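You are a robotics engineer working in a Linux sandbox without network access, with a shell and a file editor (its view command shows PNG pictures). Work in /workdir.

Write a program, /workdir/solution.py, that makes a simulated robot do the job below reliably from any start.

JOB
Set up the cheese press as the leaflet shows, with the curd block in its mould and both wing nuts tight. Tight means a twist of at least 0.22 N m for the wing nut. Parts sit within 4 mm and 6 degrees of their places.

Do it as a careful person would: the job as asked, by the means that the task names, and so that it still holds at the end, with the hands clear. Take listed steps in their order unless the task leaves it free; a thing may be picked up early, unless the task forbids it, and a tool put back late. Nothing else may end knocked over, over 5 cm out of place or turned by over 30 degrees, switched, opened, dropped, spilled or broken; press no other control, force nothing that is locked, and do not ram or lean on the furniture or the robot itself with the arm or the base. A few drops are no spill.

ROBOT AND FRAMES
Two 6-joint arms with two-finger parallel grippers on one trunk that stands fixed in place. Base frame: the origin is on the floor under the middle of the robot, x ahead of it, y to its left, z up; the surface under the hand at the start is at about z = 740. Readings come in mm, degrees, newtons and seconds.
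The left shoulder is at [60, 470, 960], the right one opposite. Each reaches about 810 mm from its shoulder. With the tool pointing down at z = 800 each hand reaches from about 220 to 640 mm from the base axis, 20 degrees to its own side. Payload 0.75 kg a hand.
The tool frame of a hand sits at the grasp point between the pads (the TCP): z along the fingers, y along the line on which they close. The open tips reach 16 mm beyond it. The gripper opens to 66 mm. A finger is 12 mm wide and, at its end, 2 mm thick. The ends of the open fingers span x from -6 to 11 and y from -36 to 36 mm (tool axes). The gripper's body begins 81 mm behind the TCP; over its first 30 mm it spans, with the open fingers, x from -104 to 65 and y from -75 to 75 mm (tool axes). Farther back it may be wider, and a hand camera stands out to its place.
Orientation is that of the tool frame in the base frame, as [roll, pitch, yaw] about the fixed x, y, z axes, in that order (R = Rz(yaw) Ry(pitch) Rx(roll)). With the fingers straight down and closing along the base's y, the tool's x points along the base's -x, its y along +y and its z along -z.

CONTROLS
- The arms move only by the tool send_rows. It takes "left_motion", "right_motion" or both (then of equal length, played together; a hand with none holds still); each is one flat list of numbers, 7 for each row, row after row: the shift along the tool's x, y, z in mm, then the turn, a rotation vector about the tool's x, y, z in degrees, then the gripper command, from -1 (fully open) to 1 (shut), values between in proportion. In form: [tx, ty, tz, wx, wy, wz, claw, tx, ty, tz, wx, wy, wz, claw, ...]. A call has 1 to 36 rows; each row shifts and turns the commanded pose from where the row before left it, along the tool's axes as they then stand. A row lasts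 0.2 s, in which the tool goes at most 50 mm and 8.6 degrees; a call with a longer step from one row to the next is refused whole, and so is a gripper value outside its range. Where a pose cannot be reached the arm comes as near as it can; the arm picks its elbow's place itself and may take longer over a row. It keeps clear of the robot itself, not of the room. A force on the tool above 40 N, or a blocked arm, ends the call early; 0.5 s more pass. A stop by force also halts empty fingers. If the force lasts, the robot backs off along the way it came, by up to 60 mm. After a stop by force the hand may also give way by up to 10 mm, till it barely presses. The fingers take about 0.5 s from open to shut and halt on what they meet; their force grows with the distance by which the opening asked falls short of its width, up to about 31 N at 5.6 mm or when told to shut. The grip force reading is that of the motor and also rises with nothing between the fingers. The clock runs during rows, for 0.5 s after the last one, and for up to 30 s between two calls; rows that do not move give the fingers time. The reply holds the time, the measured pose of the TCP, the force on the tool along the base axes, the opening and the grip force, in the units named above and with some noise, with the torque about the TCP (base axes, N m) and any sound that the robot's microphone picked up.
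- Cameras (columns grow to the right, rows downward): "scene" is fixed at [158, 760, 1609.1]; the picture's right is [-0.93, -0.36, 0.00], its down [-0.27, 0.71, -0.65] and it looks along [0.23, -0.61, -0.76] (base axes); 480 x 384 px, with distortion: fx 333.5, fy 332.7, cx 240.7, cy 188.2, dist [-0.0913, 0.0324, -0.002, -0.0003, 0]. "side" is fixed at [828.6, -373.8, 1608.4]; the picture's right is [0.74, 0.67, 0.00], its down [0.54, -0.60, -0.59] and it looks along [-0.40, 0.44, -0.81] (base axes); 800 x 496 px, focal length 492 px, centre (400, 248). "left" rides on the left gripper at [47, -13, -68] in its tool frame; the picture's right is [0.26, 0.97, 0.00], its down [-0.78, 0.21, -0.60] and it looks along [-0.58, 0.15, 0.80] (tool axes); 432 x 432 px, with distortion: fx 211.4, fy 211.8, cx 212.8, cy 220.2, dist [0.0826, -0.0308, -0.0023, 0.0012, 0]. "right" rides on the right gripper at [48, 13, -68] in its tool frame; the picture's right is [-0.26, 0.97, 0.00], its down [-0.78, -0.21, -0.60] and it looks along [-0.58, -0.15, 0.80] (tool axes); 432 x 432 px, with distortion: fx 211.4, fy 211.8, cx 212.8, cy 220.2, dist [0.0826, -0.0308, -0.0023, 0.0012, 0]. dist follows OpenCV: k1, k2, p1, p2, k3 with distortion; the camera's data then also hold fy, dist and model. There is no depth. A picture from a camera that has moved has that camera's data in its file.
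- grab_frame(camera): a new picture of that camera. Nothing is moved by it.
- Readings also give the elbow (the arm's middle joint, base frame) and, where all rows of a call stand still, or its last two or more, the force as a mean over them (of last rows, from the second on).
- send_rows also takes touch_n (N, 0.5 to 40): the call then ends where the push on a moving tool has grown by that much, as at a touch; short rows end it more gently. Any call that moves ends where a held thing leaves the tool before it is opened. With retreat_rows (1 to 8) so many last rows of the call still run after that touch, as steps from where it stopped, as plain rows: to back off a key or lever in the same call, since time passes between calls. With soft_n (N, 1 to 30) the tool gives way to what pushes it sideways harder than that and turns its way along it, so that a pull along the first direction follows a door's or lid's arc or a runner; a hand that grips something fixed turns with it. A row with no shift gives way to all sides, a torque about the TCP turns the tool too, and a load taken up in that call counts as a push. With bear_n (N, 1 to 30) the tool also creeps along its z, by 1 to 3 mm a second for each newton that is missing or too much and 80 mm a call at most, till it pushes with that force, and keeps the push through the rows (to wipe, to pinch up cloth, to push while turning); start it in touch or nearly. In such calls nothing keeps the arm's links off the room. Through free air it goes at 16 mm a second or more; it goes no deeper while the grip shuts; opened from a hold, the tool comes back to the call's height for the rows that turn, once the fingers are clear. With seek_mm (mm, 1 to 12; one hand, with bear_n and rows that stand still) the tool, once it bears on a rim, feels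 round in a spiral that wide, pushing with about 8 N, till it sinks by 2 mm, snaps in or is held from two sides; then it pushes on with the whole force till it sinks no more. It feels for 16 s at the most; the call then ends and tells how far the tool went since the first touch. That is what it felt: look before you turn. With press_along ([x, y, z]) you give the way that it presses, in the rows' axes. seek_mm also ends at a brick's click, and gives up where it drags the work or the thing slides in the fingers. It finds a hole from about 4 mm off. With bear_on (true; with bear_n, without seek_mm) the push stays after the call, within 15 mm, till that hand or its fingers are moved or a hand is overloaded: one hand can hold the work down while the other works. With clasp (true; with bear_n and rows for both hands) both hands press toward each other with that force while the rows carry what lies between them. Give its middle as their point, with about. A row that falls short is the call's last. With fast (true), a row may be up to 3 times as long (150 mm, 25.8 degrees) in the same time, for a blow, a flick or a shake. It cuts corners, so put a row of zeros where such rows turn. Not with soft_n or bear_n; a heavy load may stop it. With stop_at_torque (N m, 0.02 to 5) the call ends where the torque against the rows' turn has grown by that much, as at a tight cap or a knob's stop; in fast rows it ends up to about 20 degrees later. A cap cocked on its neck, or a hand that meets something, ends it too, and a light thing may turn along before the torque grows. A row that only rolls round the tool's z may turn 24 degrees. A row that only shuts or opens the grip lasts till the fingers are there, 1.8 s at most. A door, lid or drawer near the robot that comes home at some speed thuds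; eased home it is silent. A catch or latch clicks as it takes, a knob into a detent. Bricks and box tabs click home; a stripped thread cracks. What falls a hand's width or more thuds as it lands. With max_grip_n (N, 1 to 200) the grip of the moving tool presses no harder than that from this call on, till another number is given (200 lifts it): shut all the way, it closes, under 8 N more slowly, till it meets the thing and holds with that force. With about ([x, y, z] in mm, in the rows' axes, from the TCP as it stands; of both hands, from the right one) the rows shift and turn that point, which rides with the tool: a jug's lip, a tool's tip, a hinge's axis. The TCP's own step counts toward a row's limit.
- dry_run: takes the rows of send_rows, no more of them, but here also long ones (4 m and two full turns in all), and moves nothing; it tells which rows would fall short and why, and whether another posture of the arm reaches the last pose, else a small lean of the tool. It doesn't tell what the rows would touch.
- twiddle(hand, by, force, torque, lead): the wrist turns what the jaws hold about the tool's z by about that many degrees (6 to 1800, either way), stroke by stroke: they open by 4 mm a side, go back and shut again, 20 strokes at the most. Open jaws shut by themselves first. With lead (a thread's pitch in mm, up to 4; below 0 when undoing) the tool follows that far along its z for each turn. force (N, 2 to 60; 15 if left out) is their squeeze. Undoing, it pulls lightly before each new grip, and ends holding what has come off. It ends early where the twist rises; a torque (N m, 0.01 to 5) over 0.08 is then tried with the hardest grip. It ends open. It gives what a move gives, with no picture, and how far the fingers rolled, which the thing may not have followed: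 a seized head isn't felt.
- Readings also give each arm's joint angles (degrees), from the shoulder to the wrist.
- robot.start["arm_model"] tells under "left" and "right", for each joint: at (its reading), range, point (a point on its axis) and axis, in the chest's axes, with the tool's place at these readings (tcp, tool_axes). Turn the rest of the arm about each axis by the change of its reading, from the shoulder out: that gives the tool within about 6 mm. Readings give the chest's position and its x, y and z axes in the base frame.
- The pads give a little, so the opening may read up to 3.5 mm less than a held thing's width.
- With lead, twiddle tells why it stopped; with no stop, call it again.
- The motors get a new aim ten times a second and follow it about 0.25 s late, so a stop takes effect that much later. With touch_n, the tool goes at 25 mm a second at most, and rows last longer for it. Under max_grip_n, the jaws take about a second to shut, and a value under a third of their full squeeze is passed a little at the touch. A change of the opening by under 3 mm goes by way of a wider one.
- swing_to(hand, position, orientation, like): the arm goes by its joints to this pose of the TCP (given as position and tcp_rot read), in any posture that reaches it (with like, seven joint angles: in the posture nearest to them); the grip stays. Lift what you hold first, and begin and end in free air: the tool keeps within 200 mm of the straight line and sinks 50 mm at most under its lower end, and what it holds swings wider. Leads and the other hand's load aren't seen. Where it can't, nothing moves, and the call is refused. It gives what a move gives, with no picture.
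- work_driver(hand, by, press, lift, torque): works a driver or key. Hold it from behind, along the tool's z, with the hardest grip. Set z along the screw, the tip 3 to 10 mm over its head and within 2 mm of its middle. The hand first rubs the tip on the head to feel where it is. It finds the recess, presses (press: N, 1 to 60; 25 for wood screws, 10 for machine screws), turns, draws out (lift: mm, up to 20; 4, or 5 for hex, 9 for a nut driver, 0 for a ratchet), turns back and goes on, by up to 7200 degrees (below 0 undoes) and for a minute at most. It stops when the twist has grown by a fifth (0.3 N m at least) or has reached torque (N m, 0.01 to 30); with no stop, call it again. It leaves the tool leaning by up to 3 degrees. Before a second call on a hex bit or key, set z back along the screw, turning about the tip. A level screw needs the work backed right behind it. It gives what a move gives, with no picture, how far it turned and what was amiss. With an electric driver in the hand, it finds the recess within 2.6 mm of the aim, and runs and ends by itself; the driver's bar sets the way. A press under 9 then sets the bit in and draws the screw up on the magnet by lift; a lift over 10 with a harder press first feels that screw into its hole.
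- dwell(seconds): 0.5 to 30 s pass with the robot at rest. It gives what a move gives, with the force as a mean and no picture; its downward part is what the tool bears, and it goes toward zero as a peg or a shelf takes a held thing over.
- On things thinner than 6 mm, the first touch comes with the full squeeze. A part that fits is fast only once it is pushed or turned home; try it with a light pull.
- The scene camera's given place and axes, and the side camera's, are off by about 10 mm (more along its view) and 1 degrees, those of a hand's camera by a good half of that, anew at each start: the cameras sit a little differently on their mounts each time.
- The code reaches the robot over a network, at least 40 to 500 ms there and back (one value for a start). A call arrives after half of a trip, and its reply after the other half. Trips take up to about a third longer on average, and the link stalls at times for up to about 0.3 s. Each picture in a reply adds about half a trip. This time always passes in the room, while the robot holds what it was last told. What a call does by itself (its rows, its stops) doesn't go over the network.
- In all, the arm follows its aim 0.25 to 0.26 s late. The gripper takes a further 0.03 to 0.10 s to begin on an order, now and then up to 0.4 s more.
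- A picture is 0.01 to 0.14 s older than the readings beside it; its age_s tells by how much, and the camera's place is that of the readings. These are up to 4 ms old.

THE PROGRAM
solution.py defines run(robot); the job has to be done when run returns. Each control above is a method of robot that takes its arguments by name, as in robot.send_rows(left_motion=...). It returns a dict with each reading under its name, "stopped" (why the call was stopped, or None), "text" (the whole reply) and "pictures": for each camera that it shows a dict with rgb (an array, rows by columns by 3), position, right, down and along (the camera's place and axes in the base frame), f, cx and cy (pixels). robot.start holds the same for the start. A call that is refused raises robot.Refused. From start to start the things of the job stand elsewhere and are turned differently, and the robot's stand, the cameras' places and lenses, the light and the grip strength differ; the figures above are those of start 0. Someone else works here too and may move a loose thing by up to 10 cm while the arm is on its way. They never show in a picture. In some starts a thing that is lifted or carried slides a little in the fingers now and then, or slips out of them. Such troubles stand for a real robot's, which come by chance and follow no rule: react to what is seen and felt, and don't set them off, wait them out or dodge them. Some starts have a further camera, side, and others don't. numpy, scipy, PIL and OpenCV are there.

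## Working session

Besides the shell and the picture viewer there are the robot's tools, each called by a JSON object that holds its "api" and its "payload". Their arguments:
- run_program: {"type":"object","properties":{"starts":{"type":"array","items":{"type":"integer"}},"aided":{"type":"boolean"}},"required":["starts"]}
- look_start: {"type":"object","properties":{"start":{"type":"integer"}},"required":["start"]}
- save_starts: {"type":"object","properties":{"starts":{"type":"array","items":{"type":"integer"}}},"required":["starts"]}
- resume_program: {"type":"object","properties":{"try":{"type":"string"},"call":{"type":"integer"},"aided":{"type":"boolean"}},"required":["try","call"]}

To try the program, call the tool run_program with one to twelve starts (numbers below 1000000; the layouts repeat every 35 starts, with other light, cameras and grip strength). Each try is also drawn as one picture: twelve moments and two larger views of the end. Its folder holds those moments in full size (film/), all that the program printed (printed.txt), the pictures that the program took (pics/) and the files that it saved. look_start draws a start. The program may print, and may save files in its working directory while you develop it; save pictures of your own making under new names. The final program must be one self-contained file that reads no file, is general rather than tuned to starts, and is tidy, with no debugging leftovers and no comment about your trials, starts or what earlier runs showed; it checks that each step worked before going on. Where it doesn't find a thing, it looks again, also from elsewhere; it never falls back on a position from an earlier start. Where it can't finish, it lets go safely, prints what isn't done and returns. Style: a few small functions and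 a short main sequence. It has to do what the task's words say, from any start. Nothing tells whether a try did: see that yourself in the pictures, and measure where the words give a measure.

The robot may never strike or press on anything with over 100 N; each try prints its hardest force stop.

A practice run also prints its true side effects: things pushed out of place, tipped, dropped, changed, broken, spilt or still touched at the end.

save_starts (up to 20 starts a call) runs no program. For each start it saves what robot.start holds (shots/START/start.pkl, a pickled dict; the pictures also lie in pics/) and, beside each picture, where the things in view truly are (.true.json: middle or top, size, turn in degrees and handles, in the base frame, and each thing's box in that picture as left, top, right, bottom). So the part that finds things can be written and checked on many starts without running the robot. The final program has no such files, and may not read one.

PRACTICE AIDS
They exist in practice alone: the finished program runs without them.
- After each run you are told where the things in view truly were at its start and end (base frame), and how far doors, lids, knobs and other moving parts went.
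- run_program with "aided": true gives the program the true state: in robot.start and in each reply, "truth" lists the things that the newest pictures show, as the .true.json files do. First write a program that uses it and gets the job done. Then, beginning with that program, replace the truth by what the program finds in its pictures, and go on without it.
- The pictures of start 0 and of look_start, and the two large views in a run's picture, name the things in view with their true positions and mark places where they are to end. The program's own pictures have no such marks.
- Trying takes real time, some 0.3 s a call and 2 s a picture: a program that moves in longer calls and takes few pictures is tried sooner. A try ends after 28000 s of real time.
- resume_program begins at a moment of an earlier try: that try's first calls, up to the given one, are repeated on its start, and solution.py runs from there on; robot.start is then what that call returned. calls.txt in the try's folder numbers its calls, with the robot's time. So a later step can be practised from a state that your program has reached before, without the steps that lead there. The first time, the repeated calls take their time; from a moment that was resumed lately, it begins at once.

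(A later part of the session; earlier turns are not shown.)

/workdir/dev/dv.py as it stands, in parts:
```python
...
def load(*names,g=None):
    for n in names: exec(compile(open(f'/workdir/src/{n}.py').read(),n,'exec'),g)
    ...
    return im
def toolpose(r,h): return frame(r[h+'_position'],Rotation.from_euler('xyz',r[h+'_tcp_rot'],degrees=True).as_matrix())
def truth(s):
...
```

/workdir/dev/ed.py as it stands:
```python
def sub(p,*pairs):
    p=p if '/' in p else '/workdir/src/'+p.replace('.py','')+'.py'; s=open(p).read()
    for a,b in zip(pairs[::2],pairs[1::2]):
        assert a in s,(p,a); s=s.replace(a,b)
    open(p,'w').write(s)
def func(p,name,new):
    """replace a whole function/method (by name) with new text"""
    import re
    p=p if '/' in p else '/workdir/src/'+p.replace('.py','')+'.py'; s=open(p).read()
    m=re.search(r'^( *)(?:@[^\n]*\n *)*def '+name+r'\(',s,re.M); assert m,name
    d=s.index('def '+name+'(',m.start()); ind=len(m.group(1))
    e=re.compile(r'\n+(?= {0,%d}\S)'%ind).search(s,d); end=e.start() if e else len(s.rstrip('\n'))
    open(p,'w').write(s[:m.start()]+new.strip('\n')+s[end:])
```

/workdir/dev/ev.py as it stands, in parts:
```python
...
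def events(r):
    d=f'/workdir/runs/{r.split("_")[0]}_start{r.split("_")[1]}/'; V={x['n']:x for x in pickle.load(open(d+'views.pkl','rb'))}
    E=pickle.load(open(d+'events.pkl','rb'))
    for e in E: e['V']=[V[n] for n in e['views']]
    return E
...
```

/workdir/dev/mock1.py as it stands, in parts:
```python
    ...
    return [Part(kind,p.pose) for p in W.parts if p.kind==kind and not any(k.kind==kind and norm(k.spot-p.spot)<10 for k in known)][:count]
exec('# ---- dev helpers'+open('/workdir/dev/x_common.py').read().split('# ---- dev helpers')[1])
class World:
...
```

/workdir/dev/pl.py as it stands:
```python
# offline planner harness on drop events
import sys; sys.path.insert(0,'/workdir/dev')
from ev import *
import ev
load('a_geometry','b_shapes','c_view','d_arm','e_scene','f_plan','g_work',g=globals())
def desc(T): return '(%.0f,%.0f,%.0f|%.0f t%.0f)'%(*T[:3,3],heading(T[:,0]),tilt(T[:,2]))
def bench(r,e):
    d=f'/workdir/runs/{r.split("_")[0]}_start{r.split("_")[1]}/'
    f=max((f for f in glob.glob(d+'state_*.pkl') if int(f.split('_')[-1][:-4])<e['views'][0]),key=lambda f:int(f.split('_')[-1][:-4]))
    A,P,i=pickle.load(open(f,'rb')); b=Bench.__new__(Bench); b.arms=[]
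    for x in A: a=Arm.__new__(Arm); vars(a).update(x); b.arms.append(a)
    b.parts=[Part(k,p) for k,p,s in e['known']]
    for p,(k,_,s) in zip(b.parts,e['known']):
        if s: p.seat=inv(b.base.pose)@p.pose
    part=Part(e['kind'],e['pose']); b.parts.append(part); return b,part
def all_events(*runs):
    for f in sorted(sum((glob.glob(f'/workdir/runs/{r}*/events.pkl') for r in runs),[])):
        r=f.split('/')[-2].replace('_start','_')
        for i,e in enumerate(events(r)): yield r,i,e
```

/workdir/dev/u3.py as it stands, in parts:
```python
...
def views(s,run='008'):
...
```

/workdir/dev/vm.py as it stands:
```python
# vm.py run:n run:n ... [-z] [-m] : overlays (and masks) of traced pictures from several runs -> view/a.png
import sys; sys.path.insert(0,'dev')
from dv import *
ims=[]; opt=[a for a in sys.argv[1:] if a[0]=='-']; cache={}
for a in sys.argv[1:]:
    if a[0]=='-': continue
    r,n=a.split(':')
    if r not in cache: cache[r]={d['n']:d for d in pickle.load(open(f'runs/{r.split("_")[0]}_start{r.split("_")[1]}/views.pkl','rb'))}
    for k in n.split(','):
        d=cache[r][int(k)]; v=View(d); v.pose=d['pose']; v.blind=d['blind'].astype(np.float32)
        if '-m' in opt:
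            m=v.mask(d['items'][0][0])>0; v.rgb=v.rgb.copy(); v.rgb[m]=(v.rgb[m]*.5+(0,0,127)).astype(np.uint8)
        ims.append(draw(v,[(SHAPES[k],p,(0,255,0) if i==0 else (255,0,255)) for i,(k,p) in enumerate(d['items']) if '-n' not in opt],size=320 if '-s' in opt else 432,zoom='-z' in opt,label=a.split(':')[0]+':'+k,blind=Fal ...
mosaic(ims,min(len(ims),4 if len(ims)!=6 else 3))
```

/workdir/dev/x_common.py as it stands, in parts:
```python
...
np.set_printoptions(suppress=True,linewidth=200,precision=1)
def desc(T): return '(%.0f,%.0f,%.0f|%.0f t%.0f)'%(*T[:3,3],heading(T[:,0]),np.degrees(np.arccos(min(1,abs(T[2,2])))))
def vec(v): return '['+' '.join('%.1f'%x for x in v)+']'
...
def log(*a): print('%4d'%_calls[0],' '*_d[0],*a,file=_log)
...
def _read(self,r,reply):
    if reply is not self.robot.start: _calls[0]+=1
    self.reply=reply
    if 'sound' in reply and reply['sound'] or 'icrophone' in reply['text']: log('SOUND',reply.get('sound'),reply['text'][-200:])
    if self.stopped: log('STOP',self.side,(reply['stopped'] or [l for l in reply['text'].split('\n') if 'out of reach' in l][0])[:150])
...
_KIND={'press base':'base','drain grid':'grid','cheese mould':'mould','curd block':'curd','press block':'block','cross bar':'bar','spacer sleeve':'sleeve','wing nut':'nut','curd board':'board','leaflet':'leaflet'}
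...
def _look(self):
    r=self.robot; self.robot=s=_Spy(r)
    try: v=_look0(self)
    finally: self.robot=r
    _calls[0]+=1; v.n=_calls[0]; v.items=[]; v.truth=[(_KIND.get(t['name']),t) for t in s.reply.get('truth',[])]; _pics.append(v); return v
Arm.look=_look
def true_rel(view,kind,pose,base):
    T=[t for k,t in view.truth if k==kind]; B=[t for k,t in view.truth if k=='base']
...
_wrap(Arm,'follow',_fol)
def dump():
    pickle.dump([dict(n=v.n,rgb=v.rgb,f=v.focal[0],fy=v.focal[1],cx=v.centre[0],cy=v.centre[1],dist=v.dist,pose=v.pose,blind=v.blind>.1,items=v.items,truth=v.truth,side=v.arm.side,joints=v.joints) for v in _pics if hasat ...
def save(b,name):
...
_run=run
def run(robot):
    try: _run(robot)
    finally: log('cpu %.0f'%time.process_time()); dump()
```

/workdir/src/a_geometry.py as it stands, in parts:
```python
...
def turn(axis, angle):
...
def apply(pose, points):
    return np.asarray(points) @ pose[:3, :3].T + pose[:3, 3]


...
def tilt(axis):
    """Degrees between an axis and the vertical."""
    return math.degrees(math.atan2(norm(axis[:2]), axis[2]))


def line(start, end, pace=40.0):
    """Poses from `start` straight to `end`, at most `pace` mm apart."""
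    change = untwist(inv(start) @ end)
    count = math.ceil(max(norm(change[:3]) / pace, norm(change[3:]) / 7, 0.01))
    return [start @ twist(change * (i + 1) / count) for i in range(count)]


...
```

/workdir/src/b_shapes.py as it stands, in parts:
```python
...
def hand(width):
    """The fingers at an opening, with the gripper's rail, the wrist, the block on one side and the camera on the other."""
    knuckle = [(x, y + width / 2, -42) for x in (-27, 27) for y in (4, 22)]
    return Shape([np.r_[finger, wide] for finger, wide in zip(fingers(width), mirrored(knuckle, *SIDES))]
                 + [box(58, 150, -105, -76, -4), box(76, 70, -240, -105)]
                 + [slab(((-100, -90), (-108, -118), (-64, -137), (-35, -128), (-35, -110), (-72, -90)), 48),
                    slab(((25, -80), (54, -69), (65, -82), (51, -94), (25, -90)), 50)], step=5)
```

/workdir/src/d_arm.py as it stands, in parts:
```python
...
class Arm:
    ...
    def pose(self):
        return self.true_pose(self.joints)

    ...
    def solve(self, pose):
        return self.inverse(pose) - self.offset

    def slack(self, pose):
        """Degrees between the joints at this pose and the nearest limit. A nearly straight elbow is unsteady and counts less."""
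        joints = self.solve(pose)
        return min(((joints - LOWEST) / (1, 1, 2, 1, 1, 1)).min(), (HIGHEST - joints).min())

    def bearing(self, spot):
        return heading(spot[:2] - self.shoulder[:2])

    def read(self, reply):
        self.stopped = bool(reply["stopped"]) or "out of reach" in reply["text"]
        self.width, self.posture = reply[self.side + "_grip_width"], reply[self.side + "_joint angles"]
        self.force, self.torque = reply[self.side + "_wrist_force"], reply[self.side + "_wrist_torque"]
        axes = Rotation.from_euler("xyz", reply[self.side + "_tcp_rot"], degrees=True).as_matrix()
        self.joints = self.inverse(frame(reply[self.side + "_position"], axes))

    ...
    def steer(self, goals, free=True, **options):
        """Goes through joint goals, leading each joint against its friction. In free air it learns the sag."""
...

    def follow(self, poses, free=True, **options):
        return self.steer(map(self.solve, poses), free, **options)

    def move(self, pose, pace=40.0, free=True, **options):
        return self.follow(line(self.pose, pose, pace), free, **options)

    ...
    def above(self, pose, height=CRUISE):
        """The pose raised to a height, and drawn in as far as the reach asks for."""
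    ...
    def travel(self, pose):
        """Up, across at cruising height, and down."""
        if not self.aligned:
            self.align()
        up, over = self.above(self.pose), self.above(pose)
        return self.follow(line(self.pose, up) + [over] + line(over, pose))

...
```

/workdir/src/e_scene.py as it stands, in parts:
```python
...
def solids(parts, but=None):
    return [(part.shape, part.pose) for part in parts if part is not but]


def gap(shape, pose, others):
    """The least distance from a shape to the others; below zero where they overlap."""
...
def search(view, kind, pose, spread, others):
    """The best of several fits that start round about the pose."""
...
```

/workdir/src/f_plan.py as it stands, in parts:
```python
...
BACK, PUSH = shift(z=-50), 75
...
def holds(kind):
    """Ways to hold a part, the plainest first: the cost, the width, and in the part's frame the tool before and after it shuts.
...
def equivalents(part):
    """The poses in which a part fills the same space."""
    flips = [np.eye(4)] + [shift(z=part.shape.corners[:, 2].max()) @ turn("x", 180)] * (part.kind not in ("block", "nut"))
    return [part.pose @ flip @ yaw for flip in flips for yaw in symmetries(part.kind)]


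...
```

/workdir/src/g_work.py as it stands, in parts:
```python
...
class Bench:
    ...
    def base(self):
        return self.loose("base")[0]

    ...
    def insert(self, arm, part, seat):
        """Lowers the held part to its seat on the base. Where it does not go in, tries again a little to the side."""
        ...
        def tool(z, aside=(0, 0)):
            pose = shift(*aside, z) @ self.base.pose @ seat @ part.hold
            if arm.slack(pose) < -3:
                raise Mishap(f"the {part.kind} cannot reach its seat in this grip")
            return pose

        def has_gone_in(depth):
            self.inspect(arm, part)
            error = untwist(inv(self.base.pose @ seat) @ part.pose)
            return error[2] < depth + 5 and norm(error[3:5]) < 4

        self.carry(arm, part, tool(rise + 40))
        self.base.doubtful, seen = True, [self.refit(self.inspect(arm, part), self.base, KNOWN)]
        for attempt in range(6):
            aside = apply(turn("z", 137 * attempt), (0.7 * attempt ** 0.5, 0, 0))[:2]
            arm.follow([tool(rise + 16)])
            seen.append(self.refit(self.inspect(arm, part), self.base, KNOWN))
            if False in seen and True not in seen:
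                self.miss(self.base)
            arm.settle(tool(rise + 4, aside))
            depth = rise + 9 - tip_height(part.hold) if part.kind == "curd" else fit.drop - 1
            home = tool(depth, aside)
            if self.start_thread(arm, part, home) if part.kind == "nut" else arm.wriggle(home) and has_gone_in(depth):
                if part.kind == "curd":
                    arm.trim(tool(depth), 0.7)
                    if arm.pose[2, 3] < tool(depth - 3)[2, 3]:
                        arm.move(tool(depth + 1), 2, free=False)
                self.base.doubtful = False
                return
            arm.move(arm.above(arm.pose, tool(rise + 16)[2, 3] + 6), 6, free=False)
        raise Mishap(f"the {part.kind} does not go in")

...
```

{"api": "run_program", "payload": {"starts": [61,62,63,64,65], "aided": true}}

```text
start 61: the simulator could not run this start; take another

start 62: the program ran to its end; ended at 5804 s after 2890 calls; force stops 0; side effects: none; picture: runs/033_start62/film.png
truly, at the start (base frame, mm): press base middle [451.0, 102.0, 827.0], turned 22.0 degrees; drain grid middle [321.0, 294.0, 746.0], turned 110.0 degrees; cheese mould middle [522.0, 324.0, 765.0], turned -83.0 degrees; curd block middle [631.0, 323.0, 760.0], turned -114.0 degrees; press block middle [282.0, -133.0, 760.0], turned 69.0 degrees; cross bar middle [659.0, -162.0, 749.0], turned -75.0 degrees; spacer sleeve middle [627.0, 82.0, 750.0], turned 112.0 degrees; spacer sleeve middle [503.0, -180.0, 750.0], turned 28.0 degrees; wing nut middle [376.0, -88.0, 752.0], turned -11.0 degrees; wing nut middle [568.0, -104.0, 752.0], turned 63.0 degrees; curd board middle [520.0, 470.0, 746.0], turned -90.0 degrees
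truly, at the end (base frame, mm): press base middle [326.0, -66.0, 827.0], turned -56.0 degrees; drain grid middle [325.0, -67.0, 781.0], turned -56.0 degrees; cheese mould middle [326.0, -67.0, 812.0], turned -56.0 degrees; curd block middle [321.0, -68.0, 810.0], turned 125.0 degrees; press block middle [422.0, 132.0, 760.0], turned 137.0 degrees; cross bar middle [327.0, -67.0, 846.0], turned -56.0 degrees; spacer sleeve middle [627.0, 82.0, 750.0], turned 112.0 degrees; spacer sleeve middle [375.0, -139.0, 865.0], turned 118.0 degrees; wing nut middle [375.0, -139.0, 923.0], turned -120.0 degrees; wing nut middle [172.0, -68.0, 748.0], turned 81.0 degrees; curd board middle [520.0, 470.0, 746.0], turned -90.0 degrees
Trying again: the block does not show where it was.
Trying again: the grid cannot reach its seat in this grip.
Trying again: the part has left the fingers.
Trying again: the part has left the fingers.
Trying again: the arm was held up.
Trying again: the curd was not caught.
skip ('curd',) Stuck('the curd is out of reach')
Trying again: the part has left the fingers.
Trying again: the part has left the fingers.
Trying again: the block does not go in.
Trying again: the block does not go in.
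Trying again: the block does not go in.
Trying again: the arm was held up.
Trying again: the arm was held up.
Trying again: the block does not go in.
Trying again: the arm was held up.
Trying again: the block does not go in.
Trying again: the arm was held up.
Trying again: the block does not go in.
Trying again: the block does not go in.
Trying again: the block does not go in.
Trying again: the arm was held up.
Trying again: the block does not go in.
skip ('block',) Stuck('it went wrong too often')
Trying again: the bar does not show where it was.
Trying again: the part has left the fingers.
Trying again: the arm was held up.
skip ('bar',) Stuck('too many')
Trying again: the part has left the fingers.
Trying again: the base does not show where it was.
Trying again: the arm was held up.
Trying again: the bar was not caught.
skip ('sleeve', -1) Stuck('too many')
Trying again: the bar was not caught.
skip ('sleeve', 1) Stuck('too many')
Trying again: the part has left the fingers.
Trying again: the nut is too far for this grip.
Trying again: the part has left the fingers.
skip ('nut', 1) Stuck('the nut is out of reach')

start 63: the simulator could not run this start; take another

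start 64: the simulator could not run this start; take another

start 65: the program ran to its end; ended at 2860 s after 1239 calls; force stops 0; side effects: none; picture: runs/033_start65/film.png
truly, at the start (base frame, mm): press base middle [438.0, 96.0, 827.0], turned -101.0 degrees; drain grid middle [595.0, 346.0, 746.0], turned 76.0 degrees; cheese mould middle [440.0, 301.0, 765.0], turned 22.0 degrees; curd block middle [361.0, 507.0, 766.0], turned -49.0 degrees; press block middle [460.0, -185.0, 760.0], turned 58.0 degrees; cross bar middle [613.0, -194.0, 749.0], turned -79.0 degrees; spacer sleeve middle [264.0, -255.0, 750.0], turned -26.0 degrees; spacer sleeve middle [336.0, -88.0, 750.0], turned -93.0 degrees; wing nut middle [580.0, 148.0, 752.0], turned -115.0 degrees; wing nut middle [544.0, -186.0, 752.0], turned -78.0 degrees; curd board middle [413.0, 430.0, 746.0], turned -71.0 degrees
truly, at the end (base frame, mm): press base middle [334.0, -74.0, 827.0], turned -61.0 degrees; drain grid middle [333.0, -74.0, 781.0], turned -61.0 degrees; cheese mould middle [333.0, -75.0, 812.0], turned 119.0 degrees; curd block middle [331.0, -77.0, 807.0], turned -61.0 degrees; press block middle [430.0, -209.0, 759.0], turned 84.0 degrees; cross bar middle [334.0, -74.0, 846.0], turned 119.0 degrees; spacer sleeve middle [176.0, -232.0, 750.0], turned -6.0 degrees; spacer sleeve middle [377.0, -151.0, 865.0], turned -92.0 degrees; wing nut middle [580.0, 147.0, 752.0], turned -107.0 degrees; wing nut middle [466.0, -172.0, 748.0], turned -81.0 degrees; curd board middle [413.0, 430.0, 746.0], turned -71.0 degrees
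Trying again: the sleeve does not show where it was.
Trying again: the part has left the fingers.
Trying again: the arm was held up.
Trying again: the grid does not show where it was.
Trying again: the fingers do not get round the grid.
Trying again: the grid does not show where it was.
Trying again: the fingers do not get round the grid.
Trying again: the part has left the fingers.
Trying again: the part has left the fingers.
Trying again: the part has left the fingers.
Trying again: the arm was held up.
Trying again: the arm was held up.
Trying again: the arm was held up.
Trying again: the arm was held up.
Trying again: the arm was held up.
Trying again: the arm was held up.
Trying again: the arm was held up.
Trying again: the arm was held up.
Trying again: the arm was held up.
Trying again: the arm was held up.
Trying again: the arm was held up.
Trying again: the arm was held up.
Trying again: the arm was held up.
Trying again: the arm was held up.
skip ('block',) Stuck('it went wrong too often')
Trying again: the part has left the fingers.
Trying again: the arm was held up.
Trying again: the part has left the fingers.
Trying again: the part has left the fingers.
Trying again: the sleeve does not show where it was.
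Trying again: the sleeve has moved.
Trying again: the sleeve has moved.
Trying again: the sleeve has moved.
skip ('sleeve', -1) Stuck('too many')
Trying again: the base does not show where it was.
skip ('sleeve', 1) Stuck('the base cannot be found')
Trying again: the part has left the fingers.
Trying again: the nut does not show where it was.
Trying again: the nut does not show where it was.
Trying again: the nut does not show where it was.
Trying again: the nut does not show where it was.
Trying again: the nut does not show where it was.
skip ('nut', -1) Stuck('too many')
skip ('nut', 1) Stuck('too many')
```

```bash
cd /workdir; ls -d runs/033*; ls runs/033_start61 2>/dev/null | head; for s in 62 65; do echo == $s; grep -h "EVENT\|!!\| pick \| push " runs/033_start$s/trace.txt | sed 's/Mishap //; s/\.0//g' | cut -c1-150 | awk 'NR>3 && NR<=32'; done
```

```text
runs/033_start61
runs/033_start62
runs/033_start63
runs/033_start64
runs/033_start65
events.pkl
pics
printed.txt
solution.py
state_0.pkl
state_139.pkl
state_178.pkl
state_205.pkl
state_263.pkl
state_30.pkl
== 62
  59   pick nut(379,-84,740|169 t0) R0 c1.2 ->(270,-220,740|50 t0)
 116   pick grid(322,298,740|111 t0) L20 c1.8 ->(333,-57,776|-52 t0)
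 178    !! the grid cannot reach its seat in this grip 
 198   pick grid(390,138,739|-45 t1) L20 c1.8 ->(333,-57,776|-52 t0)
 223   pick mould(522,330,740|98 t0) L10 c0.3 ->(334,-56,788|-52 t1)
 233    !! the part has left the fingers 
 253   EVENT 0 mould from (415,29,740|-12 t0) true [416, 60, 765] 156 t 0 fit (418,65,740|156 t0) q11 rel [-40.9 136.5 25.1]
 255   pick mould(418,65,740|156 t0) L10 c0.3 ->(333,-56,788|-52 t0)
 312   EVENT 1 mould from (333,-57,788|-52 t1) true [329, -62, 812] -53 t 0 fit (333,-56,787|-51 t0) q18 rel [2.5 -7.5 71.2]
 315   pick curd(633,330,738|66 t3) L10 c2.5 ->(333,-56,788|-52 t0)
 329    !! the part has left the fingers 
 351   EVENT 2 curd from (334,-56,740|-52 t0) true [333, -61, 842] 127 t 47 fit (348,-48,826|-52 t43) q0.86 rel [4.4 -3.7 101.4]
 351   pick curd(348,-48,826|-52 t43) L90 c31.2 ->(510,20,740|2 t0)
 362    !! the curd was not caught 
 379   EVENT 3 curd from (347,-49,828|-54 t47) true [332, -57, 810] 125 t 90 fit (352,-43,807|-53 t87) q11 rel [0.6 -1.8 69.4]
 379   push curd(352,-43,807|-53 t87)
 379    !! Stuck the curd is out of reach 
 381   pick block(362,-282,741|32 t1) R0 c0.5 ->(333,-55,828|128 t0)
 392    !! the part has left the fingers 
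 412   EVENT 4 block from (338,-64,740|123 t0) true [344, -85, 857] 117 t 0 fit (350,-80,837|120 t0) q0.81 rel [30.6 -9.6 115.7]
 415   pick block(350,-80,837|120 t0) L15 c0.5 ->(333,-55,828|-52 t1)
 425    !! the part has left the fingers 
 446   EVENT 5 block from (347,-83,740|-64 t0) true [340, -87, 857] 113 t 0 fit (345,-82,837|116 t0) q0.75 rel [29 -14 116.9]
 449   pick block(345,-82,837|116 t0) L15 c0.4 ->(333,-56,827|-52 t0)
 645    !! the block does not go in 
 666   pick block(395,161,741|2 t1) L10 c0.2 ->(333,-57,828|-52 t0)
 818    !! the block does not go in 
 841   pick block(392,137,741|-45 t0) L10 c0.2 ->(333,-57,827|-52 t0)
1024    !! the block does not go in 
== 65
  92   pick grid(604,343,740|75 t0) L20 c1.8 ->(336,-45,775|-52 t0)
 101    !! the part has left the fingers 
 118   EVENT 0 grid from (546,185,740|32 t0) true [554, 222, 746] 43 t 0 fit (552,230,740|42 t0) q0.52 rel [78.6 -337.6 2.6]
 120   pick grid(552,230,740|42 t0) L20 c1.8 ->(335,-47,776|-52 t0)
 122    !! the grid does not show where it was 
 134   EVENT 1 grid from (552,230,740|42 t0) true [554, 222, 746] 43 t 0 fit (554,227,740|42 t0) q0.51 rel [78.8 -337.6 2.7]
 136   pick grid(554,227,740|42 t0) L20 c1.8 ->(335,-47,776|-52 t0)
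 142    !! the fingers do not get round the grid 
 154   EVENT 2 grid from (554,227,740|42 t0) true [560, 223, 746] 43 t 0 fit (557,230,740|43 t0) q0.52 rel [75.9 -343.1 2.5]
 156   pick grid(557,230,740|43 t0) L20 c5.8 ->(335,-47,776|-52 t0)
 158    !! the grid does not show where it was 
 170   EVENT 3 grid from (557,230,740|43 t0) true [560, 223, 746] 43 t 0 fit (557,230,740|42 t0) q0.52 rel [76 -342.9 2.7]
 172   pick grid(557,230,740|42 t0) L20 c5.8 ->(335,-47,776|-52 t0)
 178    !! the fingers do not get round the grid 
 190   EVENT 4 grid from (557,230,740|42 t0) true [566, 220, 746] 43 t 0 fit (567,224,740|43 t0) q0.50 rel [69.6 -346 2.7]
 190   pick grid(567,224,740|43 t0) L0 c4.5 ->(390,140,740|-45 t0)
 221   pick grid(395,141,740|-45 t1) L20 c1.8 ->(335,-47,776|-52 t0)
 247   pick mould(447,299,740|22 t0) L10 c0.3 ->(335,-47,788|-52 t0)
 258    !! the part has left the fingers 
 280   EVENT 5 mould from (362,-12,740|-64 t0) true [584, 70, 769] 96 t 90 fit (615,72,770|-84 t89) q0.63 rel [-59.7 -268.1 26.8]
 280   pick mould(615,72,770|-84 t89) L40 c12.1 ->(450,200,740|145 t0)
 303   pick mould(455,199,740|146 t1) L10 c0.4 ->(335,-47,787|-52 t0)
 330   pick curd(371,505,745|132 t5) L10 c2.4 ->(335,-47,787|-52 t0)
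 341    !! the part has left the fingers 
 357   EVENT 6 curd from (479,241,740|38 t0) true [468, 298, 760] -131 t 0 fit (471,300,740|-131 t0) q0.42 rel [192.1 -315.8 18.3]
 359   pick curd(471,300,740|-131 t0) L10 c2.5 ->(336,-47,786|-52 t0)
 395   pick block(465,-188,740|58 t0) R0 c0.5 ->(335,-48,827|128 t0)
 405    !! the part has left the fingers 
 425   EVENT 7 block from (392,-89,740|101 t0) true [422, -118, 793] 77 t 180 fit (426,-122,810|77 t1) q16 rel [-112.5 -23.4 53.5]
```

```bash
cd /workdir; free -m | head -2; for s in 61 63 64; do echo == $s $(ls runs/033_start$s/pics | wc -l) pics; ls -l --time-style=+%H:%M runs/033_start$s/trace.txt | cut -c25-; grep -h "EVENT\|!!\| push " runs/033_start$s/trace.txt | sed 's/Mishap //; s/\.0 / /g' | cut -c1-140 | head -22; tail -1 runs/033_start$s/trace.txt | cut -c1-100; done; ls -l --time-style=+%H:%M runs/033_start6[25]/trace.txt | cut -c25-; echo == 65;  grep -h "EVENT\|!!\| pick \| push " runs/033_start65/trace.txt | sed 's/Mishap //; s/\.0 / /g' | cut -c1-150 | awk 'NR>32 && NR<=38'
```

```text
               total        used        free      shared  buff/cache   available
Mem:            3984         333        3594          13         288        3651
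== 61 212 pics
 8380 03:40 runs/033_start61/trace.txt
 155    !! the part has left the fingers 
 178   EVENT 0 grid from (335,-47,740|-51 t0) true [342.0, -42.0, 781.0] 129 t 0 fit (335,-45,775|129 t0) q1.36 rel [-2 -7.5 40.8]
 220    !! the part has left the fingers 
 236   EVENT 1 curd from (481,120,740|2 t0) true [511.0, 176.0, 760.0] -165 t 0 fit (507,170,740|-165 t0) q0.80 rel [59.6 -276.4 19.9]
 276    !! the part has left the fingers 
 296   EVENT 2 block from (343,-57,740|125 t0) true [263.0, -39.0, 823.0] -153 t 99 fit (275,-31,825|20 t82) q0.57 rel [50.6 52.2 83.9]
 303    !! the block was not caught 
 321   EVENT 3 block from (267,-30,827|143 t87) true [270.0, -40.0, 825.0] -141 t 90 fit (246,-48,824|74 t90) q0.55 rel [45.4 47.5 85.9]
 323    !! the block does not show where it was 
 341   EVENT 4 block from (246,-48,824|74 t90) true [270.0, -40.0, 825.0] -141 t 90 fit (279,-24,827|-11 t89) q0.50 rel [45.4 47.5 85.9]
 343    !! the block is too far for this grip 
 345    !! the block does not show where it was 
 363   EVENT 5 block from (275,-32,831|175 t85) true [270.0, -40.0, 825.0] -141 t 90 fit (244,-49,824|-135 t88) q0.49 rel [45.4 47.5 85.9]
 365    !! the block does not show where it was 
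 383   EVENT 6 block from (244,-49,824|-135 t88) true [270.0, -40.0, 825.0] -141 t 90 fit (246,-48,826|-75 t90) q0.55 rel [45.4 47.5 85.9]
 391    !! the block was not caught 
 409   EVENT 7 block from (246,-48,826|-75 t90) true [259.0, -29.0, 824.0] -144 t 90 fit (238,-16,828|43 t84) q0.53 rel [60.9 49 85.0]
 423    !! the block was not caught 
 423    !! Mishap the block was not caught 
== 63 184 pics
 10134 03:39 runs/033_start63/trace.txt
 238    !! the grid cannot reach its seat in this grip 
 303    !! the part has left the fingers 
 326   EVENT 0 mould from (343,-42,740|-50 t0) true [335.0, -45.0, 812.0] -51 t 0 fit (341,-43,787|-51 t0) q1.06 rel [3.5 3.4 70.7]
 339    !! the part has left the fingers 
 359   EVENT 1 curd from (433,62,740|4 t0) true [445.0, 87.0, 760.0] -164 t 0 fit (450,88,740|-164 t0) q1.02 rel [36.4 -163.9 24.6]
 414    !! the part has left the fingers 
 436   EVENT 2 block from (407,-41,740|147 t0) true [511.0, 130.0, 760.0] -156 t 0 fit (512,131,740|-155 t0) q0.72 rel [27.1 -241.4 18.4]
 478    !! the part has left the fingers 
 482   aligned True [-0.3 0.0 0.1 0.2 0.1 0.0] [0.1 -0.8 -0.1 -0.0 -0.0 0.0]
== 64 198 pics
 9730 03:40 runs/033_start64/trace.txt
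  39    !! the part has left the fingers 
  47    !! the curd is too far for this grip 
  60    !! the part has left the fingers 
 138    !! the part has left the fingers 
 298    !! the part has left the fingers 
 319   EVENT 0 grid from (340,-47,740|-51 t0) true [342.0, -46.0, 781.0] -51 t 0 fit (342,-46,775|-49 t0) q1.21 rel [-1.3 0.7 41.1]
 336    !! the part has left the fingers 
 356   EVENT 1 mould from (389,75,740|-55 t0) true [468.0, 98.0, 765.0] 146 t 0 fit (471,99,740|146 t0) q0.61 rel [29.7 -187.8 24.5]
 394    !! the part has left the fingers 
 410   EVENT 2 curd from (552,504,740|4 t0) true [547.0, 503.0, 760.0] 4 t 0 fit (548,503,740|4 t0) q1.05 rel [292.7 -505.8 19.5]
 472    !! the part has left the fingers 
 492   EVENT 3 block from (346,-50,740|129 t0) true [357.0, -52.0, 857.0] 131 t 0 fit (356,-52,837|132 t0) q0.78 rel [-13.4 -8.7 116.5]
 512    see base [0.1 -0.2 0.1 -0.1 0.0 0.1] q0.48 sh0.30 true[-3.1 2.5 119.0] y0 t1 err[-0.9 -0.2 -
 83424 05:29 runs/033_start62/trace.txt
 27838 04:17 runs/033_start65/trace.txt
== 65
 425   push block(426,-122,810|77 t1)
 452   EVENT 8 block from (413,-165,810|77 t1) true [426.0, -193.0, 759.0] 89 t 118 fit (447,-193,767|-90 t57) q0.44 rel [-174.4 19.6 20.2]
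 452   pick block(447,-193,767|-90 t57) R90 c5.2 ->(480,-340,740|17 t0)
 453    !! the arm was held up 
 453   pick block(447,-193,767|-90 t57) R90 c5.2 ->(480,-340,740|17 t0)
 456    !! the arm was held up 
```

```bash
cd /workdir; awk '$1>=124 && $1<=178' runs/033_start62/trace.txt | cut -c1-140 | head -30; echo; awk '$1>=205 && $1<=238' runs/033_start63/trace.txt | cut -c1-140 | grep -v wrigg | head -20; echo; grep -A1 " survey" runs/033_start65/trace.txt | tail -1 | cut -c1-700;  awk '$1>=30 && $1<=143' runs/033_start65/trace.txt | grep "see\|sunk" | cut -c1-140 | head -30; awk '$1>=452 && $1<=459' runs/033_start65/trace.txt | cut -c1-200
```

```text
 124   insert
 127    held [-0.6 0.1 -0.7 -0.1 -0.4 0.1] w 57.1 q0.80 true[-4.0 -2.0 93.0] y0 t1 err[0.7 0.4 -1.3]
 127    see base [0.1 -0.1 0.2 -0.0 -0.0 0.0] q0.41 sh0.11 true[-4.0 -2.0 93.0] y0 t1 err[0.6 0.5 -1.5]
 129    held [0.1 0.1 -0.1 0.2 0.1 0.1] w 57.1 q0.79 true[-2.8 -0.4 71.0] y1 t1 err[1.2 -0.4 -1.3]
 129    see base [0.1 -0.1 -0.3 -0.0 -0.0 -0.0] q0.46 sh0.17 true[-2.8 -0.4 71.0] y1 t1 err[1.1 -0.3 -1.0]
 130    sunk [-1.0 3.0 -0.8] F [-0.9 3.1 0.3]
 134    trimmed [-0.3 0.3 -1.6]
 137    sunk [1.5 -2.1 5.0] F [-4.1 7.6 10.6]
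 138      wrigg j6 -12.7 [342.9 -68.8 802.3] F[-1.3 4.2 0.1] M-0.05 lag -0.0 w57.1
 138    sunk [1.0 -1.2 -2.5] F [-1.3 4.2 0.1]
 139    held [0.1 -0.1 -0.8 -0.2 -4.0 0.1] w 57.1 q0.81 true[1.6 -1.2 42.0] y0 t4 err[0.3 0.7 -0.9]
 142    held [0.1 0.0 -0.0 0.2 0.3 0.1] w 57.1 q0.82 true[2.6 -3.2 75.0] y0 t0 err[0.3 0.7 -1.9]
 142    see base [0.0 0.2 -0.1 -0.0 -0.0 -0.0] q0.38 sh0.16 true[2.6 -3.2 75.0] y0 t0 err[0.2 0.5 -1.8]
 145    sunk [-0.3 -0.7 -0.7] F [0.4 -2.3 2.1]
 152    trimmed [0.3 -0.8 -3.0]
 155    sunk [1.2 -1.9 3.9] F [-4.1 7.1 9.3]
 156    held [0.3 -0.1 -1.1 -0.3 -4.3 -0.1] w 57.1 q0.76 true[0.8 -0.6 44.0] y0 t5 err[0.7 -0.2 -1.8]
 159    held [-0.2 0.0 0.3 -0.3 -0.2 -0.0] w 57.1 q0.79 true[2.6 -3.2 74.0] y0 t0 err[0.1 -0.1 -0.7]
 159    see base [0.0 0.3 0.1 0.0 -0.0 0.0] q0.44 sh0.17 true[2.6 -3.2 74.0] y0 t0 err[0.1 -0.3 -0.7]
 162    sunk [-1.2 -1.4 0.4] F [1.5 -0.8 1.0]
 169    trimmed [0.5 -1.1 -5.3]
 171    sunk [1.2 -3.0 9.5] F [-5.0 10.4 17.2]
 172      wrigg j6 -10.6 [344.4 -71.8 811.9] F[-4.6 9.7 6.4] M-0.06 lag -0.2 w56.8
 177    sunk [0.9 -1.4 1.4] F [-6.7 13.4 13.2]
 178    held [0.9 -0.1 -2.6 -0.3 -10.4 -0.0] w 57.0 q0.81 true[1.6 -1.2 44.0] y0 t11 err[1.0 -0.0 -1.0]
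 178    !! Mishap the grid cannot reach its seat in this grip 

 206    held [0.0 0.0 0.0 0.2 -0.2 -0.0] w 57.3 q0.81 true[5.0 -0.2 70.0] y0 t1 err[-1.1 -0.1 -0.6]
 206    see base [0.0 0.2 0.2 0.0 0.0 0.1] q0.39 sh0.17 true[5.0 -0.2 70.0] y0 t1 err[-1.2 -0.3 -0.8]
 208    sunk [1.7 2.5 0.7] F [-1.7 2.8 1.2]
 215    trimmed [0.8 -1.5 -0.6]
 219    sunk [1.1 -1.5 2.2] F [-4.8 7.0 10.7]
 220    held [0.8 -0.1 -2.6 -0.7 -10.2 -0.1] w 57.2 q0.81 true[-1.4 -0.1 44.0] y1 t10 err[-0.4 -0.1 -1.0]
 223    held [-0.0 -0.0 0.0 -0.3 0.1 -0.0] w 57.2 q0.81 true[-2.7 -1.7 76.0] y0 t1 err[0.4 0.6 -1.2]
 223    see base [0.0 0.5 -0.2 0.1 0.0 0.0] q0.51 sh0.18 true[-2.7 -1.7 76.0] y0 t1 err[0.3 0.2 -1.0]
 226    sunk [-0.2 -1.0 0.3] F [0.8 -0.5 0.9]
 233    trimmed [1.3 -0.5 -2.2]
 237    sunk [1.8 -1.0 2.4] F [-3.0 4.0 14.2]
 238    held [1.0 0.0 -2.5 -0.5 -9.9 -0.5] w 57.1 q0.78 true[-1.4 -0.1 44.0] y0 t10 err[-0.1 -0.5 -0.4]
 238    !! Mishap the grid cannot reach its seat in this grip 

   2    aligned True [-0.0 -0.1 0.5 0.0 -0.0 -0.0] [0.0 -0.8 -0.6 0.0 0.0 0.0]
  32    see sleeve [1.4 0.4 0.0 0.1 -0.0 -0.2] q0.00 sh1.00 
  36    see sleeve [2.3 2.2 0.0 0.0 0.0 0.0] q0.00 sh1.00 
  40    see sleeve [-0.2 1.8 0.2 -0.0 0.2 -2.0] q0.65 sh1.00 
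  44    sunk [0.1 -0.4 0.2] F [0.1 1.0 1.5]
  56    sunk [2.6 0.7 1.9] F [-3.9 -3.1 25.2]
  60    see sleeve [-1.8 -0.6 0.8 0.1 -0.0 -0.9] q0.69 sh1.00 
  63    see base [-0.3 -0.5 0.4 -0.2 -0.3 0.2] q0.56 sh0.64 
  66    sunk [-0.4 -0.1 0.1] F [0.7 -0.8 2.3]
  89    see base [7.6 28.9 0.4 -0.3 0.3 -20.2] q0.58 sh0.75 
  92   see base [-1.2 1.7 0.5 -0.0 -0.5 -0.1] q0.61 sh0.53 
  94    see grid [-1.3 0.1 2.5 -0.5 -0.0 0.2] q0.87 sh0.79 
  97    sunk [-1.5 -0.5 -0.4] F [-2.1 1.1 2.7]
 120   see base [-0.1 0.1 -0.1 -0.0 0.0 -0.0] q0.65 sh0.53 
 122    see grid [-0.3 1.4 0.8 -0.2 -0.2 -0.1] q0.16 sh0.83 
 136   see base [-0.0 0.1 0.2 0.0 0.0 0.0] q0.66 sh0.53 
 138    see grid [0.0 5.2 0.7 -0.1 -0.2 -0.2] q0.16 sh0.84 
 142    sunk [3.9 -6.7 12.0] F [-5.3 2.8 12.9]
 452   EVENT 8 block from (413,-165,810|77 t1) true [426.0, -193.0, 759.0] 89.0 t 118 fit (447,-193,767|-90 t57) q0.44 rel [-174.4 19.6 20.2]
 452   pick block(447,-193,767|-90 t57) R90 c5.2 ->(480,-340,740|17 t0)
 453    STOP right right hand out of reach, approached as far as the arm can: row 24 (row 24: joint 6 at its end (1 is at the shoulder); short by 18.0 mm and 1.0 degrees
 453    !! Mishap the arm was held up 
 453   pick block(447,-193,767|-90 t57) R90 c5.2 ->(480,-340,740|17 t0)
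 455    aligned True [-0.1 0.2 0.0 0.1 0.3 -0.3] [0.1 -0.8 -0.5 -0.0 -0.1 -0.0]
 456    STOP right right hand out of reach, approached as far as the arm can: row 5 (row 5: joint 6 at its end (1 is at the shoulder); short by 18.0 mm and 1.0 degrees)
 456    !! Mishap the arm was held up 
 456   pick block(447,-193,767|-90 t57) R90 c5.2 ->(480,-340,740|17 t0)
 458    aligned True [0.0 0.3 0.2 -0.0 -0.1 -0.2] [0.1 -0.8 -0.5 -0.0 -0.1 -0.0]
 459    STOP right right hand out of reach, approached as far as the arm can: row 5 (row 5: joint 6 at its end (1 is at the shoulder); short by 20.0 mm and 0.0 degrees)
 459    !! Mishap the arm was held up 
 459   pick block(447,-193,767|-90 t57) R90 c5.2 ->(480,-340,740|17 t0)
```

```bash
cd /workdir; grep -h "STOP" runs/03[23]*/trace.txt | grep -v "injected\|left the tool" | sed 's/^ *[0-9]* *//; s/row [0-9]*//g; s/[0-9.]* mm and.*//' | cut -c1-150 | sort | uniq -c; grep -B3 "held up" runs/033_start62/trace.txt | cut -c1-150 | head -24; python3 - <<'E'
import glob,re,collections,numpy as np
D=collections.defaultdict(list)
for f in glob.glob('runs/02[59]*/trace.txt')+glob.glob('runs/03[23]*/trace.txt'):
    st=0
    for l in open(f):
        if m:=re.search(r'pick (\w+)\(.*?\) (\w+)',l): name=m[1]+' '+m[2]
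        if ' insert' in l: st=1
        if st==1 and (m:=re.search(r'trimmed \[(.*)\]',l)): st=2; t=np.array(m[1].split(),float)
        if st==2 and (m:=re.search(r'sunk \[(.*?)\]',l)):
            st=0; u=np.array([.47,-.88]) if ' L' in name else np.array([.55,.84]); d=np.array(m[1].split(),float); D[name].append((t[:2]@u,t[2],d[:2]@u,d[0]*-u[1]+d[1]*u[0],d[2]))
np.set_printoptions(precision=1,suppress=True)
for k,v in sorted(D.items()):
    if len(v)>2: print(k,len(v),'trim rad,z | sunk rad,tan,z',np.mean(v,0),np.std(v,0))
E
```

```text
     14 STOP right right hand out of reach, approached as far as the arm can:  (: joint 6 at its end (1 is at the shoulder); short by 
      1 STOP right stopped in  (right hand): the arm was blocked; the commanded pose is now the measured one
      1 STOP right stopped in  (right hand): the force on the tool passed its limit at 42 N (the readings are from after the stop); the commanded pose is now 
2648    sunk [2.5 0.8 0.1] F [-1.4 -1.0 1.9]
2655   insert
2656    STOP right stopped in row 7 (right hand): the arm was blocked; the commanded pose is now the measured one
2656    !! Mishap the arm was held up 
bar R0 12 trim rad,z | sunk rad,tan,z [ 0.1 -2.5  1.1 -0.2 16.4] [ 0.5  1.6  0.8  0.8 19.8]
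block L10 10 trim rad,z | sunk rad,tan,z [ 0.  -3.1  2.2  0.   6. ] [0.4 2.4 1.3 0.5 2.8]
block R0 14 trim rad,z | sunk rad,tan,z [-0.1 -1.8  2.5  0.2  6.2] [0.2 1.7 1.2 1.  4.2]
curd L0 12 trim rad,z | sunk rad,tan,z [-0.3 -4.2  0.6  0.4 -0.8] [0.5 3.3 0.9 0.9 1.6]
curd L10 3 trim rad,z | sunk rad,tan,z [ 0.1 -1.6  1.5 -0.4  4.8] [0.2 1.3 1.2 0.4 8.4]
grid L20 18 trim rad,z | sunk rad,tan,z [ 0.1 -2.5  1.3  0.1  0.6] [0.7 1.3 0.8 0.6 1.7]
mould L0 10 trim rad,z | sunk rad,tan,z [ 0.2 -5.   0.4 -0.4  1. ] [0.4 2.8 0.8 0.5 1.1]
mould L10 7 trim rad,z | sunk rad,tan,z [-0.3 -3.   0.6 -0.4  1.5] [0.3 2.2 0.4 0.4 1.2]
nut R0 14 trim rad,z | sunk rad,tan,z [-0.1 -2.2  0.6 -0.   4.8] [0.2 1.5 0.6 0.7 1.8]
sleeve R0 13 trim rad,z | sunk rad,tan,z [-0.1 -2.7  0.7 -0.5  2.2] [0.3 2.  1.  0.6 7.7]
```

```bash
cd /workdir; python3 - <<'E'
import sys; sys.path.insert(0,'dev')
from ed import *
sub('d_arm','''    def follow(self, poses, free=True, **options):
        return self.steer(map(self.solve, poses), free, **options)
''','''    def trace(self, poses, start):
        """Joint goals along the poses. A rolling joint stops at its end instead of going round the other way."""
        return np.clip(np.unwrap([start, *map(self.solve, poses)], period=360, axis=0), -173, 173)

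    def follow(self, poses, free=True, **options):
        return self.steer(self.trace(poses, self.joints)[1:], free, **options)
''','''        up, over = self.above(self.pose), self.above(pose)
        return self.follow(line(self.pose, up) + [over] + line(over, pose))''',
'''        up = self.trace(line(self.pose, self.above(self.pose)), self.joints)
        down = self.trace(line(pose, self.above(pose)), self.solve(pose))
        self.steer([*up[1:], *down[::-1]])''')
sub('g_work','''        for attempt in range(6):
            aside = apply(turn("z", 137 * attempt), (0.7 * attempt ** 0.5, 0, 0))[:2]
''','''        aside, drift = np.zeros(2), turn("z", arm.bearing(self.base.spot))[:2, 0] * 0.8
        for attempt in range(6):
''','home = tool(depth, aside)','home = tool(depth, aside - drift)',
'''            arm.move(arm.above(arm.pose, tool(rise + 16)''','''            aside = turn("z", 137 * attempt)[:2, 0] * (0.5 + 0.2 * attempt) + np.clip(18 * part.pose[:2, 2], -1.6, 1.6)
            arm.move(arm.above(arm.pose, tool(rise + 16)''')
sub('/workdir/dev/x_common.py',"_calls[0]+=1; v.n=_calls[0]; v.items=[]; v.truth=[(_KIND.get(t['name']),t) for t in s.reply.get('truth',[])]; _pics.append(v); return v",
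"""_calls[0]+=1; v.n=_calls[0]; v.items=[]; v.truth=[(_KIND.get(t['name']),t) for t in s.reply.get('truth',[])]; _pics.append(v)
    while len(_pics)>16: _store(_pics.pop(0))
    return v""",
"""def dump():
    pickle.dump([dict(n=v.n,rgb=v.rgb,f=v.focal[0],fy=v.focal[1],cx=v.centre[0],cy=v.centre[1],dist=v.dist,pose=v.pose,blind=v.blind>.1,items=v.items,truth=v.truth,side=v.arm.side,joints=v.joints) for v in _pics if hasattr(v,'rgb')],open('views.pkl','wb'))""",
"""def _store(v):
    if hasattr(v,'rgb'):
        with open('views.seq','ab') as f: pickle.dump(dict(n=v.n,rgb=v.rgb,f=v.focal[0],fy=v.focal[1],cx=v.centre[0],cy=v.centre[1],dist=v.dist,pose=v.pose,blind=v.blind>.1,items=v.items,truth=v.truth,side=v.arm.side,joints=v.joints),f)
def dump():
    while _pics: _store(_pics.pop(0))""",
"    if reply is not self.robot.start: _calls[0]+=1\n","    if reply is not self.robot.start: _calls[0]+=1\n    if _calls[0]>CALL_CAP: log('CAP'); raise SystemExit\n",
"def desc(T):","CALL_CAP=1300\ndef desc(T):",
"    try: _run(robot)\n","    try: _run(robot)\n    except SystemExit: print('call cap')\n")
sub('/workdir/dev/dv.py',"def toolpose(","""def getviews(r):
    import os
    d=f'/workdir/runs/{r.split("_")[0]}_start{r.split("_")[1]}/'
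    if os.path.exists(d+'views.pkl'): return {x['n']:x for x in pickle.load(open(d+'views.pkl','rb'))}
    V={}
    if os.path.exists(d+'views.seq'):
        with open(d+'views.seq','rb') as f:
            while f.peek(1): x=pickle.load(f); V[x['n']]=x
    return V
def toolpose(""")
sub('/workdir/dev/ev.py',"V={x['n']:x for x in pickle.load(open(d+'views.pkl','rb'))}","V=getviews(r)","    for e in E: e['V']=[V[n] for n in e['views']]","    for e in E: e['V']=[V[n] for n in e['views'] if n in V]")
sub('/workdir/dev/vm.py',"""{d['n']:d for d in pickle.load(open(f'runs/{r.split("_")[0]}_start{r.split("_")[1]}/views.pkl','rb'))}""","getviews(r)")
E
df -h /workdir | tail -1; du -sh runs; for s in 62 65; do grep -h "EVENT" runs/033_start$s/trace.txt | sed 's/\.0\([], ]\)/\1/g; s/from ([^)]*) //' | cut -c7-140 | awk -v s=$s '{k=$3 $5 $6 $7; if(k!=l && (s==62&&$2>5||s==65&&$2>7))print s,$0; l=k}'; done;  python3 - <<'E'
exec(open('/workdir/dev/pl.py').read())
for r,k in (('033_62',2),):
    b,p=bench(r,events(r)[k]); others=solids(b.parts,p); print(inv(b.base.pose)@p.pose)
    out=[]
    for (c,w,ap,h),s,a in product(holds(p.kind),equivalents(p),b.arms):
        t=s@ap
        if w==60 and t[2,2]<-.6 and a.slack(t)>1.5:
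            out.append((round(min(gap(hand(66),t,others),gap(hand(66),t@BACK,others)),1),round(gap(hand(66),t,solids([p])),1),round(gap(hand(w),t,others),1),round(tilt(-t[:,2])),h[0,3].round(),a.side))
    print(np.array(sorted(out)[-4:]))
E
```

```text
/dev/vda        252G  5.3G   76G   7% /
3.7G	runs
62  EVENT 6 bar true [659, -162, 749] -75 t 0 fit (659,-161,740|-75 t0) q0.50 rel [281.6 194.9 10.9]
62  EVENT 7 bar true [618, -220, 749] -76 t 0 fit (624,-218,740|-75 t0) q0.62 rel [302.8 127.1 10.4]
62  EVENT 8 bar true [577, -259, 749] -71 t 0 fit (578,-257,740|-69 t0) q0.18 rel [308.8 70.8 9.9]
62  EVENT 9 bar true [549, -274, 749] 17 t 180 fit (550,-268,756|18 t9) q0.99 rel [302.5 37.3 6.1]
62  EVENT 10 bar true [331, -61, 846] 127 t 180 fit (334,-56,854|128 t1) q1.37 rel [1.7 -5 105.2]
62  EVENT 11 bar true [330, -62, 846] -53 t 180 fit (336,-59,854|-52 t1) q1.29 rel [1.5 -6.2 105.2]
62  EVENT 12 bar true [330, -61, 846] 127 t 180 fit (335,-58,854|128 t1) q1.34 rel [0.7 -5.9 105.2]
62  EVENT 13 sleeve true [421, -138, 783] 54 t 0 fit (425,-133,773|54 t0) q1.24 rel [116.8 20.8 42.3]
62  EVENT 14 sleeve true [378, -136, 865] 120 t 0 fit (383,-130,855|120 t0) q1.31 rel [89.2 -5.2 122.4]
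62  EVENT 15 nut true [378, -136, 924] -174 t 0 fit (382,-129,912|-174 t0) q0.87 rel [88.5 -5.7 182.5]
62  EVENT 16 nut true [172, -68, 748] 81 t 120 fit (186,-66,754|-100 t58) q0.12 rel [-86.9 -131.8 7.1]
65  EVENT 8 block true [426, -193, 759] 89 t 118 fit (447,-193,767|-90 t57) q0.44 rel [-174.4 19.6 20.2]
65  EVENT 9 bar true [606, -228, 749] -72 t 0 fit (615,-232,740|-74 t0) q1.01 rel [-312.2 -101.4 9.5]
65  EVENT 10 bar true [595, -262, 749] -69 t 0 fit (599,-266,740|-70 t0) q1.33 rel [-332.3 -71.9 9.8]
65  EVENT 11 bar true [505, -124, 749] 71 t 180 fit (508,-129,757|71 t1) q1.33 rel [-163.6 -95.6 8.4]
65  EVENT 12 bar true [327, -46, 846] 126 t 180 fit (332,-48,854|126 t1) q1.35 rel [3.8 3.7 106.4]
65  EVENT 13 sleeve true [176, -232, 750] -6 t 0 fit (176,-233,740|-6 t0) q0.02 rel [-58.7 233.8 9.6]
65  EVENT 14 sleeve true [362, -200, 750] 104 t 0 fit (366,-204,740|103 t0) q0.86 rel [-139.6 63.4 9]
65  EVENT 15 sleeve true [379, -118, 865] 6 t 0 fit (384,-121,855|5 t0) q1.45 rel [-83.2 3 124]
65  EVENT 17 sleeve true [406, -107, 865] 83 t 0 fit (395,-111,855|83 t0) q0.60 rel [-89.8 -25.4 123.7]
65  EVENT 21 nut true [467, -171, 748] -66 t 115 fit (468,-157,753|123 t66) q0.08 rel [-176.7 -37.4 6.2]
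65  EVENT 24 nut true [466, -172, 748] -81 t 113 fit (452,-147,753|95 t68) q0.26 rel [-176.9 -36 6.2]
[[ 1.   -0.01 -0.    2.94]
 [ 0.01  0.72 -0.69 16.47]
 [ 0.01  0.69  0.72 85.95]
 [ 0.    0.    0.    1.  ]]
[['0.8' '2.9' '-1.7' '3' '-17.0' 'left']
 ['0.8' '2.9' '-1.7' '3' '-17.0' 'right']
 ['0.8' '2.9' '-1.7' '3' '23.0' 'left']
 ['0.8' '2.9' '-1.7' '3' '23.0' 'right']]
```

```bash
cd /workdir; python3 dev/ev.py 033_62:9,16 033_65:8,13,17,21 -n
```

```text
(no output)
```

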